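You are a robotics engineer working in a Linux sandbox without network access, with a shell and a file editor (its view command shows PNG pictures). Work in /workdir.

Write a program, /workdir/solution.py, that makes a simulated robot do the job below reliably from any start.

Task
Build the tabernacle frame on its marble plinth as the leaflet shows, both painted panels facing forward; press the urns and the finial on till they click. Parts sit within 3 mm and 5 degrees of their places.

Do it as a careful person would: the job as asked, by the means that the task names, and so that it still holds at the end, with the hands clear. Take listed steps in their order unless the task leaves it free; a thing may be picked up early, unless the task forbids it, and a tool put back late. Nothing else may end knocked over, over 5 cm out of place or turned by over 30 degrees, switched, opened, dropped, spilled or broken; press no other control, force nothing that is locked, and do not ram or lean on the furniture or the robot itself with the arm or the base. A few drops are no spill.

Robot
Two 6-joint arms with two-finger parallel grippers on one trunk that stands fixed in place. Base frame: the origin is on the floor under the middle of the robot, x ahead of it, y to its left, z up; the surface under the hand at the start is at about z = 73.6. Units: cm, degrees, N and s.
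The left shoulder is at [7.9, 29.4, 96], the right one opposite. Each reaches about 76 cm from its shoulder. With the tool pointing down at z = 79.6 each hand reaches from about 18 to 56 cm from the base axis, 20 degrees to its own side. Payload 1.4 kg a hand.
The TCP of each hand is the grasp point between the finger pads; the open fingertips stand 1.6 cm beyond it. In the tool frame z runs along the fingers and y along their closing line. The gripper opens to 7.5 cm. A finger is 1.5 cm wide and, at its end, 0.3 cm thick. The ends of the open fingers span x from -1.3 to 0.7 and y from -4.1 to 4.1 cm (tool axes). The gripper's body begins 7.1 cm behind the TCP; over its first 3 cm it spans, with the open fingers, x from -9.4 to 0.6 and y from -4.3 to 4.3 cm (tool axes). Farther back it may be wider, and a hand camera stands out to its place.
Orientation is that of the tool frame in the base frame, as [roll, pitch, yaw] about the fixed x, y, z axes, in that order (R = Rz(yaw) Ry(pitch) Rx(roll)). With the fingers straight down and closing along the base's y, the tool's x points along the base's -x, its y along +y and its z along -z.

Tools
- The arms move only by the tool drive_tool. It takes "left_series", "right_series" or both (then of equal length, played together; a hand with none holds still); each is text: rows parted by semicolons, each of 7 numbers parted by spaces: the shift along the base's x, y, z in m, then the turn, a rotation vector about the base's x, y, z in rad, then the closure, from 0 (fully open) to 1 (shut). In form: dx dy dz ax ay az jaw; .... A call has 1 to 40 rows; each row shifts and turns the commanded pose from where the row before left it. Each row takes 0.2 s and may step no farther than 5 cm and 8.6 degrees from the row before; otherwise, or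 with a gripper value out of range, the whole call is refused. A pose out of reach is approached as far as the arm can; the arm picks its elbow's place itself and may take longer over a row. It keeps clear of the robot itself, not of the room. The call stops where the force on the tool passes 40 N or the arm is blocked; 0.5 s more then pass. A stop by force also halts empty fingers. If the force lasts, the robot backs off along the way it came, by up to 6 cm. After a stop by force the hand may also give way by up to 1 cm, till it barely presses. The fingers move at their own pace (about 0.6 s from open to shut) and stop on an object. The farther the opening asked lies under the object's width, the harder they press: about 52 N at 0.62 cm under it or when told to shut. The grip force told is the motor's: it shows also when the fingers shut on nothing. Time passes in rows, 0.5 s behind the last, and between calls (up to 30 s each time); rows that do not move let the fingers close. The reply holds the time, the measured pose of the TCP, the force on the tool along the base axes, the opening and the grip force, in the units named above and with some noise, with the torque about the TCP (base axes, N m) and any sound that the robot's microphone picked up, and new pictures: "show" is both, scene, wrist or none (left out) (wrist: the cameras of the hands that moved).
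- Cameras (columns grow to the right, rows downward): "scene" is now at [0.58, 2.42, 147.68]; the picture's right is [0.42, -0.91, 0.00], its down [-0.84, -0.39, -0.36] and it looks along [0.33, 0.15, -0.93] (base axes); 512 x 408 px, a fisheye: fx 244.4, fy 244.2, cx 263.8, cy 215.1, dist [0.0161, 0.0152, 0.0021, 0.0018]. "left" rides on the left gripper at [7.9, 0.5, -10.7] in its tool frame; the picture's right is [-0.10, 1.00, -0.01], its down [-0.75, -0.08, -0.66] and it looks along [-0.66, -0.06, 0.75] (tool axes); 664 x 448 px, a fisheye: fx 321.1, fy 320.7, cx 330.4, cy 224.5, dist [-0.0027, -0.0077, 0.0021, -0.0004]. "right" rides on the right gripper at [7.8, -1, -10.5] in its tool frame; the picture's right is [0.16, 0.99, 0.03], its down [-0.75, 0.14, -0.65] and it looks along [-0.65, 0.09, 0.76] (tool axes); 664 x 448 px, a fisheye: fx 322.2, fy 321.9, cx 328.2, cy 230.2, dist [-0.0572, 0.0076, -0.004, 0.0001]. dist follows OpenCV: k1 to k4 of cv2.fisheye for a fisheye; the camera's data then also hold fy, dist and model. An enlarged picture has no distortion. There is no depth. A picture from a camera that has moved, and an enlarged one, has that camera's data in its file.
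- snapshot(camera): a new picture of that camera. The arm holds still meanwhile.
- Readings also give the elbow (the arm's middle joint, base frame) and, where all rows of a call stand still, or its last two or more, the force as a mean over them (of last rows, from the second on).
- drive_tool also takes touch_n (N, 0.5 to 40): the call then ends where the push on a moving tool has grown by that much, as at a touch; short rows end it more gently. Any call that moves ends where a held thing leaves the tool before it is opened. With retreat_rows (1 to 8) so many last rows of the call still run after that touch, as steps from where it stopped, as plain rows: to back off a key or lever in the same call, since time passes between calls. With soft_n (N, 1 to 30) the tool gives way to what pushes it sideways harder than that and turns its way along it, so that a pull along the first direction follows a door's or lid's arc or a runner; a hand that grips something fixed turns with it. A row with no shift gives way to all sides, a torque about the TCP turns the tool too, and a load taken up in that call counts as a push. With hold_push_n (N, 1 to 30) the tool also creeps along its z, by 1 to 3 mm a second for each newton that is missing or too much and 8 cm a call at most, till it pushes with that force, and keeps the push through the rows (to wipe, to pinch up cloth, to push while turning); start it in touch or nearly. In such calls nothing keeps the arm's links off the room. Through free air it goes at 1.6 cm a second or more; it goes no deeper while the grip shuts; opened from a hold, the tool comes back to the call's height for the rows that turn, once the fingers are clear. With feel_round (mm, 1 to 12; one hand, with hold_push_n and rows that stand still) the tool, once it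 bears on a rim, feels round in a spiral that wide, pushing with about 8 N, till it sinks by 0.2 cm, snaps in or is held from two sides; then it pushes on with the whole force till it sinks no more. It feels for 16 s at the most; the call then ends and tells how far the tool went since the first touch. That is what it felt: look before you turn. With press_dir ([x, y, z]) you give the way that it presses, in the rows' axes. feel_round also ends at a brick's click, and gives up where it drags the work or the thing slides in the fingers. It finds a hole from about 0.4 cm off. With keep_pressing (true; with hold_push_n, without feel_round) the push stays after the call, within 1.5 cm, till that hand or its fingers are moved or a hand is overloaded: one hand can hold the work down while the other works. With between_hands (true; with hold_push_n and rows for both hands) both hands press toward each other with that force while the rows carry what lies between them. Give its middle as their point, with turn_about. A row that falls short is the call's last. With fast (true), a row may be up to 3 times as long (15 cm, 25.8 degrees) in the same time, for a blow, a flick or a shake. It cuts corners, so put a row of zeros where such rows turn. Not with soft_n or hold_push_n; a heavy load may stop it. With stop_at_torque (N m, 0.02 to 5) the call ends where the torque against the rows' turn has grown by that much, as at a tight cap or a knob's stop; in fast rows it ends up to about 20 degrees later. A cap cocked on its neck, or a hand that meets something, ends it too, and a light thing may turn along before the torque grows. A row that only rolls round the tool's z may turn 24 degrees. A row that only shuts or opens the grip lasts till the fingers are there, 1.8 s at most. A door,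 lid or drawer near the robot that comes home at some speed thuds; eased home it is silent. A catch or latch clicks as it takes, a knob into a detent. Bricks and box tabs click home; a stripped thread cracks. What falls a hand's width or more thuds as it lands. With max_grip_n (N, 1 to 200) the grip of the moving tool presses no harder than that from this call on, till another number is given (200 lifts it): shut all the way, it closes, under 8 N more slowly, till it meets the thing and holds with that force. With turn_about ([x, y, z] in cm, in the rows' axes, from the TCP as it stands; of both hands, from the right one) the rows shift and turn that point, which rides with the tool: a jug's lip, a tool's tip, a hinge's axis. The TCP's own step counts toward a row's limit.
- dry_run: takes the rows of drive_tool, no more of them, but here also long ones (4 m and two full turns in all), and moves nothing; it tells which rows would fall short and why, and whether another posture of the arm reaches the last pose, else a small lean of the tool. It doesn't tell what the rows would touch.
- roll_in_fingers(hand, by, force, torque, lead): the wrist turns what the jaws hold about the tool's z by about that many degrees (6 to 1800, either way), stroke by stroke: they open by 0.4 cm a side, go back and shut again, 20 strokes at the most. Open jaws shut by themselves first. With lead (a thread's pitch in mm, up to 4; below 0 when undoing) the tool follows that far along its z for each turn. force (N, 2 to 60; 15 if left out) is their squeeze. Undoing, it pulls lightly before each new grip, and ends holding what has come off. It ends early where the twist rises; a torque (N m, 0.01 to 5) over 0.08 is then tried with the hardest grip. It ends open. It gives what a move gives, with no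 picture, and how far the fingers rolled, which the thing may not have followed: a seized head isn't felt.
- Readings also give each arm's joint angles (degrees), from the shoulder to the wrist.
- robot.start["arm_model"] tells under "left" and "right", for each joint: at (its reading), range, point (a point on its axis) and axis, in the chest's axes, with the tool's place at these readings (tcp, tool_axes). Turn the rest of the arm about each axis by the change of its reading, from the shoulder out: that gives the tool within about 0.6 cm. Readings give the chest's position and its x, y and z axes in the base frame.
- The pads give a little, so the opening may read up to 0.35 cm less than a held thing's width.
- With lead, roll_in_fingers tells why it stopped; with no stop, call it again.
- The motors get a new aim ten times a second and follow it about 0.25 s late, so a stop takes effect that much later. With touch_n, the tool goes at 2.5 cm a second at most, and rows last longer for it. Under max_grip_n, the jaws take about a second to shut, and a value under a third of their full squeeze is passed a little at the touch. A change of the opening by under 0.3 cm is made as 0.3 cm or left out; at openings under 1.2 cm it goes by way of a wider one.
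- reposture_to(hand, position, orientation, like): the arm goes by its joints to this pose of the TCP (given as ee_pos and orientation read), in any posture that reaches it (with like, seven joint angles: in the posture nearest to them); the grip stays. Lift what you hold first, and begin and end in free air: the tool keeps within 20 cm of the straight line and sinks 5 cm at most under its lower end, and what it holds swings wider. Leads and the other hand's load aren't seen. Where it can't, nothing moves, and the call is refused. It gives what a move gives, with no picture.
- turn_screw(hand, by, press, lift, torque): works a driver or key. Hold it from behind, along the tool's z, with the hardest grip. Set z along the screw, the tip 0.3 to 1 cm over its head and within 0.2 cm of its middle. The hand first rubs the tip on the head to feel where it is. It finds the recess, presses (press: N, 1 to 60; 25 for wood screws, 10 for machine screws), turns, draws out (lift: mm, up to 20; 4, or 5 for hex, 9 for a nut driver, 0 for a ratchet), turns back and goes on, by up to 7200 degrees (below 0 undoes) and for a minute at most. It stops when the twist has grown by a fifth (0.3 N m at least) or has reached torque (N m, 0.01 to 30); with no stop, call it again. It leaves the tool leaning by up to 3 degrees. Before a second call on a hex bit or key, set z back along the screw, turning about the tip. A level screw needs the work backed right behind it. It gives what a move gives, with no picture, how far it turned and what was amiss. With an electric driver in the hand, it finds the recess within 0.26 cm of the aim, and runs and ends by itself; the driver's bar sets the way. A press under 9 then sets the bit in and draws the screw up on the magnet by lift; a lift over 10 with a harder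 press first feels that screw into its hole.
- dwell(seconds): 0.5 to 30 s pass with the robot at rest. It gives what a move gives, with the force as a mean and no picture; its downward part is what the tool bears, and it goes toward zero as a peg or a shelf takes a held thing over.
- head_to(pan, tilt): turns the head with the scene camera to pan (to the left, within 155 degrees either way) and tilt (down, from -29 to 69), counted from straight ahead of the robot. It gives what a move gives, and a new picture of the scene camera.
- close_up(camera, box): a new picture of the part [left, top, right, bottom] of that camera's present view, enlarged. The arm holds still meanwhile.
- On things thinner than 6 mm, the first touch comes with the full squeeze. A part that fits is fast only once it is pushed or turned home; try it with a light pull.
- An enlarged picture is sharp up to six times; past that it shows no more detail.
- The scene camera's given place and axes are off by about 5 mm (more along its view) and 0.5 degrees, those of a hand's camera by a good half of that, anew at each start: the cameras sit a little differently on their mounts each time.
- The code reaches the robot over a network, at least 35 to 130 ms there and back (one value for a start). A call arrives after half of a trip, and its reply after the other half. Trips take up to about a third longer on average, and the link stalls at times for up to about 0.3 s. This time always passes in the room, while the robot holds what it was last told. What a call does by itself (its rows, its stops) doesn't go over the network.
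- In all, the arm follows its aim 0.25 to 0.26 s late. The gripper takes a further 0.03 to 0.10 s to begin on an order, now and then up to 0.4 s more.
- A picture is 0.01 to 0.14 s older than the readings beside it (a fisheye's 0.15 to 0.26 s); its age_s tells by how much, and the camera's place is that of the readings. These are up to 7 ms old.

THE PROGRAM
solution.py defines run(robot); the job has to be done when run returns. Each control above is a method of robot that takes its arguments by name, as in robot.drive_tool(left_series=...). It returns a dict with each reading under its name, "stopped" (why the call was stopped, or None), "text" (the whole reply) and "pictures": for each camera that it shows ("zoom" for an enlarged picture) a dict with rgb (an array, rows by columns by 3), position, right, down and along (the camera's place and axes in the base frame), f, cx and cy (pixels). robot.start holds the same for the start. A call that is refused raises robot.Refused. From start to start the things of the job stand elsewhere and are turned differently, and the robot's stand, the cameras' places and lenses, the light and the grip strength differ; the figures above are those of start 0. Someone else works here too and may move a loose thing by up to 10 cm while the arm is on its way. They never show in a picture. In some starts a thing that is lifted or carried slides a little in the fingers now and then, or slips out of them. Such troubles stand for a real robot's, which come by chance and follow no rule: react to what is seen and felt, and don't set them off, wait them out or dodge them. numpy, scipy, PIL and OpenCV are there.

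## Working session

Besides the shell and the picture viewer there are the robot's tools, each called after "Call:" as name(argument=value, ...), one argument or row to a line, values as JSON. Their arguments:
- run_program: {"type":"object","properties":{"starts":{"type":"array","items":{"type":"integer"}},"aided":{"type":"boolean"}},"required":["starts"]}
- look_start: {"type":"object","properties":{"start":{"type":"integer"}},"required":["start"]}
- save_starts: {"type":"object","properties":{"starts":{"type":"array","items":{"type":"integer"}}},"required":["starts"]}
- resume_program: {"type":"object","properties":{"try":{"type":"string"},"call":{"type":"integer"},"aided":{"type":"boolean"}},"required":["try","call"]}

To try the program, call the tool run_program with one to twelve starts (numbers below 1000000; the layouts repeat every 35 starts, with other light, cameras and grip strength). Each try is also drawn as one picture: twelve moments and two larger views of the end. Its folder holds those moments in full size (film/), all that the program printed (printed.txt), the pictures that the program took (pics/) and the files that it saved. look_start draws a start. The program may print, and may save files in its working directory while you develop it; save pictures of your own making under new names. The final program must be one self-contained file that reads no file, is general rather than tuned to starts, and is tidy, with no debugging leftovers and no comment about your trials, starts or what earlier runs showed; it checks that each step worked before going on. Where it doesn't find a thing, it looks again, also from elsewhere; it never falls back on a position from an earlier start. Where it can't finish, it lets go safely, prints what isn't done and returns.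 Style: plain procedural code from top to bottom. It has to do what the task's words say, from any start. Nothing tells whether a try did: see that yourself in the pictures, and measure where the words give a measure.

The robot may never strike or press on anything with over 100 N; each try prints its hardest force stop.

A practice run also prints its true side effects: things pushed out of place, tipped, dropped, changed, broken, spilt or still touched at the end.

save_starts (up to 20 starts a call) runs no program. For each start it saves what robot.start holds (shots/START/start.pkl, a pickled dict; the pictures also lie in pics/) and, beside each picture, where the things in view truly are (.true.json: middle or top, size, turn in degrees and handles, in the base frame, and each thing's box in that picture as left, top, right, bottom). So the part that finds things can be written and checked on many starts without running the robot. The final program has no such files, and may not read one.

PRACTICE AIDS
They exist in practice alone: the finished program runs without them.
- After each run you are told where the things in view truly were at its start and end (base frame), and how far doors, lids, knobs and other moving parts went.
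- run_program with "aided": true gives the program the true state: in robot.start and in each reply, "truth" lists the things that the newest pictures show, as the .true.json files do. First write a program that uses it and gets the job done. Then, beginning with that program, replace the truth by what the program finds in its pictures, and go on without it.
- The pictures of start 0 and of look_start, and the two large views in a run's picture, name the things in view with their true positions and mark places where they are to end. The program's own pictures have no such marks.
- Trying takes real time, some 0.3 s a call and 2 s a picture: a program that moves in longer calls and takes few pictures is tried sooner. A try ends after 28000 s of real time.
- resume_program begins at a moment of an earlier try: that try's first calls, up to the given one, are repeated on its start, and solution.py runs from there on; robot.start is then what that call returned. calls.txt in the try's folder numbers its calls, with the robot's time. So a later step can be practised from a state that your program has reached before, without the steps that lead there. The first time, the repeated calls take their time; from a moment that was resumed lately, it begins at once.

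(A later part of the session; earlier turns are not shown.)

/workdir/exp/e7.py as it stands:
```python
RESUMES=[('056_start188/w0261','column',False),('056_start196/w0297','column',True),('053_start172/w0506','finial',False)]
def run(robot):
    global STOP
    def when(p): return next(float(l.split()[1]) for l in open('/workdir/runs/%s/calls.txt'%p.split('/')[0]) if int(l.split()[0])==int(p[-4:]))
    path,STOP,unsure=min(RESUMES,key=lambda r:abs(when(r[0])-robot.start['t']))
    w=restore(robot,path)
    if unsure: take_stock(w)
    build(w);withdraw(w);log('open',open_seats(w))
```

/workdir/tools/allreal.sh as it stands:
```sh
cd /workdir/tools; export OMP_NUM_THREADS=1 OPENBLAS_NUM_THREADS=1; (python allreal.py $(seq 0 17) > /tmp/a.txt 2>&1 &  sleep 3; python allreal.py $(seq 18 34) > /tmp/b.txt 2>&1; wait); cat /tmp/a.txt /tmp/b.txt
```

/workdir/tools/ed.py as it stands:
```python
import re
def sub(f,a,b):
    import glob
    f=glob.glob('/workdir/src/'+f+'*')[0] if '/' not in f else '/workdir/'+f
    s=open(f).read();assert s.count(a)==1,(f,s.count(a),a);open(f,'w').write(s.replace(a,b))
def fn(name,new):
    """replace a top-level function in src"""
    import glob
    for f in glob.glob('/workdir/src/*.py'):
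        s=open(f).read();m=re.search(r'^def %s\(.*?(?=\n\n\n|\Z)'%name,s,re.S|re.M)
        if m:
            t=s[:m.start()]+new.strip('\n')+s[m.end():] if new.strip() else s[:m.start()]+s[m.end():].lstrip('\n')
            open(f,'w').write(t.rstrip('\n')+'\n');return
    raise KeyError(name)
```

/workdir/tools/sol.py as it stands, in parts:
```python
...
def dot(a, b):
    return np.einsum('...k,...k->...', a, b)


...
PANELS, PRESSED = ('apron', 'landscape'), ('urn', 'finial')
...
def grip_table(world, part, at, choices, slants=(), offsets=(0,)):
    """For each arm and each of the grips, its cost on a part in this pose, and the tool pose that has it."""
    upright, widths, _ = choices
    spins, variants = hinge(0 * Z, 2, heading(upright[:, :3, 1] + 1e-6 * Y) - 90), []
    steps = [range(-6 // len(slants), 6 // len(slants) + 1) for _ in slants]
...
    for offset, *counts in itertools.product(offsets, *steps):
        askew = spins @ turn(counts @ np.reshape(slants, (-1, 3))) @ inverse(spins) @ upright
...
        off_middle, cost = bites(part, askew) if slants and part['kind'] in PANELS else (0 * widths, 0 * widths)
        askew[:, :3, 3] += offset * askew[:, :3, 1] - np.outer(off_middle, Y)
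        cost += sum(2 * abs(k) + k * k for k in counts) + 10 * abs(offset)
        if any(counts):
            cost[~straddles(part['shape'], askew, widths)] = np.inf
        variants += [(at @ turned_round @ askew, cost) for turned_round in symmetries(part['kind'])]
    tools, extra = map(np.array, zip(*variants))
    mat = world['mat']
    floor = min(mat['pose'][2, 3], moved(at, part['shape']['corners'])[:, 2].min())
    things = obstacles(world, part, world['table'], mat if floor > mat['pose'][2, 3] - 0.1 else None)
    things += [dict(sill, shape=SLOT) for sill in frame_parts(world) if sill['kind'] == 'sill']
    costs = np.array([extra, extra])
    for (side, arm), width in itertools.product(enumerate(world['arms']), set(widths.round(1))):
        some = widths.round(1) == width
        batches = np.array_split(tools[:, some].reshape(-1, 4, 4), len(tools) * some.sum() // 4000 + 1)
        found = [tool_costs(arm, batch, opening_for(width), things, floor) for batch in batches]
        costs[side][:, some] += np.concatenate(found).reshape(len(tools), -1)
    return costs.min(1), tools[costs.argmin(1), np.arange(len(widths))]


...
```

```bash
cd /workdir/tools; cat > e.py <<'EOF'
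from ed import *
sub('80',"""    to_pinch = np.clip(dot(part['shape']['middle'] - upright[:, :3, 3], upright[:, :3, 2]), 0, 1.25)[:, None]
""","""    to_pivot = dot(part['shape']['middle'] - upright[:, :3, 3], upright[:, :3, 2]) * (part['kind'] in PRESSED)
""")
sub('80',"""to_pinch * (upright - askew)[:, :3, 2] * (part['kind'] not in PANELS)
""","""to_pivot[:, None] * (upright - askew)[:, :3, 2]
""")
EOF
python e.py; diff -r ../src_bak072 ../src | grep -c '^[<>]'; bash allreal.sh > /tmp/new_plan.txt; diff <(sed 's/ [0-9]*s$//' /tmp/base_plan.txt) <(sed 's/ [0-9]*s$//' /tmp/new_plan.txt) | grep '^[<>]'; cat ../exp/e6.py | head -30; cat sum.py lg.sh
```

```text
76
<  4 055: urn:r/7/25
>  4 055: urn:r26
< 15 049: apron:l/14/50+ finia:PICK!!
> 15 049: apron:l/14/50+ finia:r/14/38+
< 17 050: apron:(fini)r19+ pedes:rp/13/26 finia:l/7/25
> 17 050: apron:(fini)r19+ pedes:rp/13/26
< 32 060: finia:l/14/27
> 32 060: finia:l/14/25
# practise recovery: the dev build itself opens the fingers early in the carry, once for some kinds
DROPS={}
_pick2=pick_up
def pick_up(w,mv):
    ok=_pick2(w,mv);k=mv['part']['kind'];arm=mv['arm']
    if not DROPS:
        rng=np.random.default_rng(int(abs(w['mat']['pose'][0,3])*1000));DROPS['rng']=rng
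        for x in DROP_KINDS: DROPS[x]=1
    if ok and DROPS.get(k):
        DROPS[k]=0;rng=DROPS['rng']
        T=tool_pose(arm);way=rng.uniform(0,1.5)*Z+rng.uniform(0,3)*unit((arm['foot']-T[:3,3])*[1,1,0])*(k!='apron' or rng.uniform()<.5)
        try: glide(w,arm,shift(way)@T)
        except Setback: pass
        set_opening(w,arm,arm['width']+1);set_opening(w,arm,0)
        log('DROP',k,way,truth_of(k))
        raise Setback('practice drop of the '+k)
    return ok
import sys,re,glob
for d in sorted(sum([glob.glob('/workdir/runs/'+a+'*') for a in sys.argv[1:]],[])):
    out=d.split('/')[-1]+':';asides=[];last=''
    for l in open(d+'/log.txt'):
        last=l;t=l[11:].strip();n=l[:4].strip()
        if t.startswith('=='):
            f=t.split();out+=' %s%s/%s%s'%('' if f[4]=='True' else '+',f[1][:5],f[3][0],'p' if float(f[5][1:])<.81 and f[1]!='apron' else '');asides=[]
        elif t.startswith('hov'):
            a=t.split(']')[0]
            if a not in asides:
                if asides: out+='*'
                asides.append(a)
        elif t.startswith('wig'): out+='~'
        elif t.startswith('>>'): out+='\n   [%s %s]'%(n,t[3:110])
        elif t.startswith('!'):
            m=re.search(r'heard: ([^\']*)',t);out+=' <%s %s>'%(n,m.group(1) if m else t[2:60]) if not t.startswith('! stopped') else ''
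        elif t.startswith('press'): out=re.sub(r' P\d+( <[^>]*>)?$',r'\1',out)+' P'+t.split()[1]
        elif t.startswith('find'): out+=' {%s miss %s}'%(n,t.split('missing')[1].strip(" []").replace("'",''))
        elif t.startswith('held'):
            v=[float(x) for x in re.findall(r'-?\d+\.\d*',t)]
            if max(map(abs,v[1:4]))>.25 or v[0]<.7: out+='(%s m%.2f s%.1f)'%(n,v[0],max(map(abs,v[1:4])))
    print(out,'\n  END',last[:100].strip())
# lg.sh RUN from to [all]
f=/workdir/runs/$1/log.txt
if [ -n "$4" ]; then awk -v a=$2 -v b=$3 '$1>=a && $1<=b' $f | cut -c1-5,11-200; else awk -v a=$2 -v b=$3 '$1>=a && $1<=b' $f | grep -v -e '  d [lr] ' -e '  views' | cut -c1-5,11-200; fi
```

```bash
cd /workdir && ls && ls src exp && wc -l src/*
```

```text
dev_048.py
exp
final_061.py
final_072.py
good_034.py
good_048.py
good_052.py
pics
runs
shots
solution.py
src
src_bak025
src_bak049
src_bak053
src_bak060
src_bak072
start0
tools
v
exp:
dbg.py
e1.py
e2.py
e3.py
e4.py
e5.py
e6.py
e7.py
jolt.py
jolt2.py
jolt3.py
lib0.py
measure.py
survey0.py

src:
00_head.py
10_geom.py
20_shapes.py
25_kit.py
30_camera.py
40_fit.py
50_find.py
60_arm.py
62_body.py
65_move.py
70_look.py
80_plan.py
82_stock.py
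85_skill.py
90_run.py
    16 src/00_head.py
    61 src/10_geom.py
   113 src/20_shapes.py
   124 src/25_kit.py
   210 src/30_camera.py
    98 src/40_fit.py
   229 src/50_find.py
   159 src/60_arm.py
    68 src/62_body.py
   255 src/65_move.py
   166 src/70_look.py
   312 src/80_plan.py
   178 src/82_stock.py
   411 src/85_skill.py
   117 src/90_run.py
  2517 total
```

```bash
cd /workdir && diff -ru src_bak072 src | head -330
```

```text
diff -ru src_bak072/65_move.py src/65_move.py
--- src_bak072/65_move.py	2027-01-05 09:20:11.593872867 +0000
+++ src/65_move.py	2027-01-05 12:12:53.359103888 +0000
@@ -250,6 +250,6 @@
     drive(world, arm, readings_for(arm, [shift(offset) @ tool for offset in [*offsets, 0 * Z]]), touching=True)
 
 
-def set_opening(world, arm, opening, **options):
+def set_opening(world, arm, opening, rows=3, **options):
     arm['opening'] = float(np.clip(opening, 0, FULL_OPENING))
-    drive(world, arm, [arm['aim']] * 3, **options)
+    drive(world, arm, [arm['aim']] * rows, **options)
diff -ru src_bak072/80_plan.py src/80_plan.py
--- src_bak072/80_plan.py	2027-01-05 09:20:11.593943857 +0000
+++ src/80_plan.py	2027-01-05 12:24:07.707162164 +0000
@@ -13,7 +13,7 @@
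 SLIDE = {'capital': 1.1}
 
 ONE_WAY, TWO_WAYS, FOUR_WAYS, ALL_ROUND = ([yaw * Z for yaw in range(0, 360, step)] for step in (360, 180, 90, 30))
-ENDWAYS = [90 * X, -90 * X]
+ENDWAYS, ENDWAYS_SLOPES = [90 * X, -90 * X], [0] + [end * slope for end in ENDS for slope in range(35, 48, 3)]
 
 # Where the fingers can pinch each kind: x, z, the height of the face below, the width,
 # the turns of the closing line from y, and how much less that pinch is liked.
@@ -68,7 +68,7 @@
     for x, z, ledge, width, spins, cost in PINCHES[kind]:
         shallow = z - ledge < 1
         slopes = np.union1d(range(-180, 180, 10 if FOLDS[kind] else 5), [-58, -55, -45, 45, 55, 58])
-        slopes = [-35, 0, 35] if ledge < 0 else slopes[np.abs(slopes) <= (60 if ledge > 0.5 else 180)]
+        slopes = ENDWAYS_SLOPES if ledge < 0 else slopes[np.abs(slopes) <= (60 if ledge > 0.5 else 180)]
         for spin, slope, short in itertools.product(spins, slopes, [1.25] if shallow else [0, 0.7, 1.25]):
             tool = shift([x * scale, 0, z * scale]) @ turn(spin) @ turn(slope * Y) @ DOWN @ shift(-short * Z)
             finger = placed_balls(tool, FINGER)
@@ -140,9 +140,10 @@
     upright, widths, _ = choices
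     spins, variants = hinge(0 * Z, 2, heading(upright[:, :3, 1] + 1e-6 * Y) - 90), []
     steps = [range(-6 // len(slants), 6 // len(slants) + 1) for _ in slants]
+    to_pivot = dot(part['shape']['middle'] - upright[:, :3, 3], upright[:, :3, 2]) * (part['kind'] in PRESSED)
     for offset, *counts in itertools.product(offsets, *steps):
         askew = spins @ turn(counts @ np.reshape(slants, (-1, 3))) @ inverse(spins) @ upright
-        askew[:, :3, 3] = upright[:, :3, 3]
+        askew[:, :3, 3] = upright[:, :3, 3] + to_pivot[:, None] * (upright - askew)[:, :3, 2]
         off_middle, cost = bites(part, askew) if slants and part['kind'] in PANELS else (0 * widths, 0 * widths)
         askew[:, :3, 3] += offset * askew[:, :3, 1] - np.outer(off_middle, Y)
         cost += sum(2 * abs(k) + k * k for k in counts) + 10 * abs(offset)
diff -ru src_bak072/82_stock.py src/82_stock.py
--- src_bak072/82_stock.py	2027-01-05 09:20:11.593972057 +0000
+++ src/82_stock.py	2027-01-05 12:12:53.359959898 +0000
@@ -59,6 +59,12 @@
             forget(world, part)
 
 
+def pinned(world, part):
+    """Whether a part of the frame is held in its place by the sill or the frieze above it."""
+    beams = [beam['seat'][2] for beam in frame_parts(world) if beam['kind'] in ('sill', 'frieze')]
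+    return 'seat' in part and part['seat'][2] < max(beams, default=0)
+
+
 def follow_mat(world, view):
     """Should the mat have slid, move all that is on it along."""
     mat, things = world['mat'], blockers(world)
@@ -80,7 +86,11 @@
         for reach, yaws in ((12, range(-90, 90, 4)), (2, range(-4, 5))):
             slide_into_line(view, frame, without(blockers(world), *frame), reach, yaws)
         see_frame(world, view, blockers(world), CLOSE_FIT)
-    forget_gone(world, view, world['parts'])
+    unchecked = world['parts']
+    while unchecked:
+        on_top = [part for part in unchecked if not pinned(world, part)]
+        forget_gone(world, view, on_top)
+        unchecked = without(unchecked, *on_top) if on_top else []
     world['parts'], world['ghosts'] = loose_parts(world) if 'plinth' in missing_kinds(world) else world['parts'], []
     find_parts(world, view)
     search(world, view)
diff -ru src_bak072/85_skill.py src/85_skill.py
--- src_bak072/85_skill.py	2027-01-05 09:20:11.593910837 +0000
+++ src/85_skill.py	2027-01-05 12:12:53.359698838 +0000
@@ -116,7 +116,9 @@
         return False
     home_in(world, arm, part['pose'] @ approach @ shift(-BACK_OFF * Z), 0.5)
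     home_in(world, arm, part['pose'] @ approach @ shift(-0.4 * Z), 0.4)
-    still_there(world, look(world, arm), part)
+    if not still_there(world, look(world, arm), part):
+        draw_back(world, arm)
+        raise Setback('the %s is no longer between the fingers' % part['kind'])
     if by_short_peg(part['kind'], move['width']):
         home_in(world, arm, part['pose'] @ shift(0.25 * Z) @ approach, 0.15)
         set_opening(world, arm, move['width'] + 1.1)
@@ -170,16 +172,50 @@
     return height
 
 
+def draw_back(world, arm):
+    """Take the open fingers back along their length; a tilted hand rises as it goes."""
+    tool = tool_pose(arm)
+    way = [tool @ shift(min(1.5 * back, 1.3) * tool[2, 0] * X - back * Z) for back in np.linspace(0, BACK_OFF, 10)]
+    last = len(way) - 1 - np.minimum(joints_for(arm, np.array(way[::-1]))[1], -1).argmax()
+    drive(world, arm, readings_for(arm, way[:last] + [way[last]] * 3))
+
+
 def let_go(world, arm):
-    """Open a little for the part to settle, then further; a tilted hand rises as it draws back."""
+    """Open a little for the part to settle, then further, and draw back."""
     glide(world, arm, tool_pose(arm))
     arm['held'] = None
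     for opening in (arm['width'] + 0.65, opening_for(arm['width'])):
         set_opening(world, arm, opening, max_grip_n=FULL_GRIP)
-    tool = tool_pose(arm)
-    way = [tool @ shift(min(1.5 * back, 1.3) * tool[2, 0] * X - back * Z) for back in np.linspace(0, BACK_OFF, 10)]
-    last = len(way) - 1 - np.minimum(joints_for(arm, np.array(way[::-1]))[1], -1).argmax()
-    drive(world, arm, readings_for(arm, way[:last] + [way[last]] * 3))
+    draw_back(world, arm)
+
+
+def see_lean(world, arm, panel):
+    """Refit a panel that stands between the open fingers, and give its lean in degrees."""
+    view, stood, tried = look(world, arm, [panel]), panel['pose'], []
+    views, things = [dict(view, balls=without_fingers(view['balls']))], blockers(world) + fingers(arm)
+    for lean in (0, -2.5, 2.5, -5, 5):
+        panel['pose'] = stood @ turn(lean * X)
+        fit(views, [panel], things, [freedom([panel], stood[:3, 3], [0.2, 0.2, 0.1], 1.5)], CLOSE_FIT[1:])
+        tried.append((likeness(world, views, panel, without(things, panel)), panel['pose']))
+    panel['pose'] = best(tried)[1]
+    log('   lean', [(round(s, 2), round(90 - angle(at[:3, 1], Z), 1)) for s, at in tried], truth_of('landscape'))
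+    shot(views, world['parts'], 'lean')
+    return abs(90 - angle(panel['pose'][:3, 1], Z))
+
+
+def stand_free(world, arm):
+    """Let go of the tall panel on its edge; it rocks for a while, and may come to rest against a finger."""
+    panel, width = arm['held'], arm['width']
+    glide(world, arm, tool_pose(arm))
+    arm['held'] = None
+    for _ in range(4):
+        set_opening(world, arm, width + 0.65, 15, max_grip_n=FULL_GRIP)
+        set_opening(world, arm, opening_for(width), 6)
+        if see_lean(world, arm, panel) < 2.5:
+            break
+        across = unit(panel['pose'][:3, 1] * [1, 1, 0])
+        glide(world, arm, shift((panel['pose'] - tool_pose(arm))[:3, 3] @ across * across) @ tool_pose(arm), 0.3)
+    draw_back(world, arm)
 
 
 def touch_down(world, arm, most):
@@ -189,7 +225,10 @@
         glide(world, arm, shift(-depth * Z) @ tool, 0.4, touching=True)
         if (tool - tool_pose(arm))[2, 3] < 0.95 * depth - 0.2:
             break
-    let_go(world, arm)
+    if arm['held']['kind'] == 'landscape':
+        stand_free(world, arm)
+    else:
+        let_go(world, arm)
 
 
 def set_down(world, arm, place):
```

```bash
cd /workdir; echo ------; cat exp/e7.py; echo ------; cat exp/e3.py; echo ------; cat exp/dbg.py; ls runs | tail -12
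```

```text
------
RESUMES=[('056_start188/w0261','column',False),('056_start196/w0297','column',True),('053_start172/w0506','finial',False)]
def run(robot):
    global STOP
    def when(p): return next(float(l.split()[1]) for l in open('/workdir/runs/%s/calls.txt'%p.split('/')[0]) if int(l.split()[0])==int(p[-4:]))
    path,STOP,unsure=min(RESUMES,key=lambda r:abs(when(r[0])-robot.start['t']))
    w=restore(robot,path)
    if unsure: take_stock(w)
    build(w);withdraw(w);log('open',open_seats(w))
------
RESUME=None
_run=run
def run(robot):
    if RESUME:
        w=restore(robot,RESUME);build(w);withdraw(w)
    else: _run(Spy(robot));w=DBG['world']
    log('open',open_seats(w))
    dump(w,'w%04d'%DBG['calls'])
STOP=None
_work_left=work_left
def carry_on(w,_c=carry_on):
    if STOP and open_seats(w)[0][0]==STOP: raise Stop()
    _c(w)
class Stop(Exception): pass
def build(w,_b=build):
    try: _b(w)
    except Stop: pass
_get_bearings=get_bearings
def get_bearings(w,*a): DBG['world']=w;return _get_bearings(w,*a)
------
# ---- development hooks (not part of the final program)
import pickle,time,traceback
np.set_printoptions(precision=2,suppress=True,linewidth=200)
LOG=open('log.txt','w');T0=time.time();DBG={'calls':0,'truth':None,'t':0,'world':None}
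def log(*a): print('%4d %4.0fs'%(DBG['calls'],time.time()-T0),*a,file=LOG,flush=True)
class Spy:
    def __init__(s,r): s.r=r;s.start=r.start;s.Refused=r.Refused
    def __getattr__(s,n):
        f=getattr(s.r,n)
        def g(**k):
            o=f(**k);DBG['calls']+=1
            if o.get('truth'):
                DBG['truth']=o['truth']
                with open('truth.pkl','ab') as T: pickle.dump((DBG['calls'],n,o['truth']),T)
            if n=='head_to': DBG['truth0']=o.get('truth');DBG['head']=o
            if n=='drive_tool':
                ex=[l for l in o['text'].split('\n') if l and not l.startswith(('t:','left_','right_','chest','head','left joints allow','right joints allow','truth','stops so far'))]
                DBG['text']=[l[:150] for l in o['text'].split('\n') if 'joints allow' in l] if DBG.get('verbose') else ''
                if ex or o['stopped']: log('   !',o['stopped'],[e[:200] for e in ex])
            return o
        return g
def dump(world,name):
    w={k:v for k,v in world.items() if k not in('robot','grips','shapes','fixtures','racks','easel','room','table')};w['overview']={k:v for k,v in w['overview'].items() if k not in('rgb','tones')}
    ps=w['parts']+[w['mat']];sh=[p.pop('shape') for p in ps]
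    pickle.dump((w,DBG.get('truth0') if name[0]=='w' else DBG['truth'],DBG['calls']),open(name+'.pkl','wb'))
    for p,s in zip(ps,sh): p['shape']=s
_locate_hand=locate_hand
def locate_hand(world,arm,picture,ignored=()):
    DBG['world']=world
    if 'grips' in world: dump(world,'k%04d'%DBG['calls'])
    arm['trim']=np.eye(4);q=solve_joints(arm,camera_pose(picture)@inverse(arm['mount']))[0];E=true_links(arm,q)[-1]@true_mount(arm)
    v=_locate_hand(world,arm,picture,ignored)
    log('  look',arm['name'],q.round(),'m%.2f'%v['matched'],'d%.2f a%.2f'%(length(eye_of(v)-E[:3,3]),length(turn_between(E,v['camera']['pose']))))
    return v
_mosaic=mosaic
def mosaic(tiles,*k):
    if 'tiles' not in DBG: DBG['tiles']=1;pickle.dump((DBG['head'],tiles),open('survey.pkl','wb'))
    return _mosaic(tiles,*k)
def restore(robot,path):
    w,DBG['truth0'],DBG['calls']=pickle.load(open('/workdir/runs/'+path+'.pkl','rb'))
    w['robot']=Spy(robot);w.setdefault('ghosts',[]);w.setdefault('unsure',False);w.setdefault('failures',[]);furnish(w);w['grips']={k:grips(k,w['shapes'][k],w['scale'],np.array([7.9,0,-10.6])) for k in PINCHES};DBG['world']=w;DBG['tiles']=1
    for a in w['arms']: read_arm(a,robot.start);a['aim']=a['read'];a.setdefault('pressed',None)
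    return w
def shot(view,things,name):
    if isinstance(view,list): return [shot(v,things,name+'_s'*k) for k,v in enumerate(view)]
    im=np.ascontiguousarray(np.clip(view['rgb']-30,0,255).astype(np.uint8)[...,::-1])
    for t in things:
        p,_,w,_=seen_contour(view,t,blockers(DBG['world']))
        for u,k in zip(project(view,p),w): cv2.circle(im,tuple(np.round(u*8).astype(int)),4,(0,255,0) if k>.5 else (255,0,255),-1,cv2.LINE_AA,3)
    cv2.imwrite('o%04d_%s.jpg'%(DBG['calls'],name),im[::-1,::-1] if view['dist'] is not None else im)
_see_held=see_held
def see_held(world,arm,view,*a):
    p=arm['held'];h=p['in_hand'];m=-1
    try: m=_see_held(world,arm,view,*a)
    finally: d=p['in_hand']@inverse(h);log('  held',p['kind'],'m%.2f'%m,d[:3,3],turn_between(np.eye(4),d),'w',arm['width'])
    return m
def truth_of(kind):
    return [(t['centre'],t['yaw'],t['tilt'],t['foot_top_z']) for t in DBG['truth'] or [] if kind in t['name']]
_pick_up=pick_up
def pick_up(w,mv):
    log('==',mv['part']['kind'],'%.0f'%mv['cost'],mv['arm']['name'],mv['final'],'w%.1f tilt %.0f %.0f'%(mv['width'],angle(mv['tool'][:3,2],-Z),angle((mv['place']@mv['grip'])[:3,2],-Z)));return _pick_up(w,mv)
_advance=advance
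def advance(w,seat):
    dump(w,'w%04d'%DBG['calls']);log('dump',seat[0]);return _advance(w,seat)
import builtins
def print(*a,**k):
    if 'file' not in k:
        log('>>',*a)
        if isinstance(a[-1],ValueError): log('>> CRASH',traceback.format_exc())
    else: builtins.print(*a,**k)
_find_parts=find_parts
def find_parts(w,view):
    n=len(w['parts']);m=missing_kinds(w);_find_parts(w,view)
    log('  find',m if len(m)<6 else len(m),[(p['kind'],round(float(p['score']),2),round(angle(p['pose'][:3,2],Z))) for p in w['parts'][n:]][-6:],'missing',missing_kinds(w));shot(view,w['parts'],'find')
_finish_off=finish_off
def finish_off(w,p):
    dump(w,'w%04d'%DBG['calls']);log('dump press',p['kind']);return _finish_off(w,p)
_drive=drive
def drive(w,arm,readings,touching=False,**o):
    a0=arm['aim']
    try: return _drive(w,arm,readings,touching,**o)
    finally: log('      d',arm['name'][0],'T' if touching else 'F',len(readings),(readings[-1]-a0)[:3,3],'miss',(arm['read']-readings[-1])[:3,3],'%.1f'%length(turn_between(readings[-1],arm['read'])),arm['force'].round(),arm['joints'].round(),DBG.get('text',''))
_read_arm=read_arm
def read_arm(arm,reply):
    arm['force']=np.array(reply.get(arm['name']+'_mean force',reply[arm['name']+'_wrist_force']));_read_arm(arm,reply)
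073_start220
074_start217
075_start221
075_start222
075_start223
075_start224
075_start225
075_start226
075_start227
076_start222
077_start222
078_start222
```

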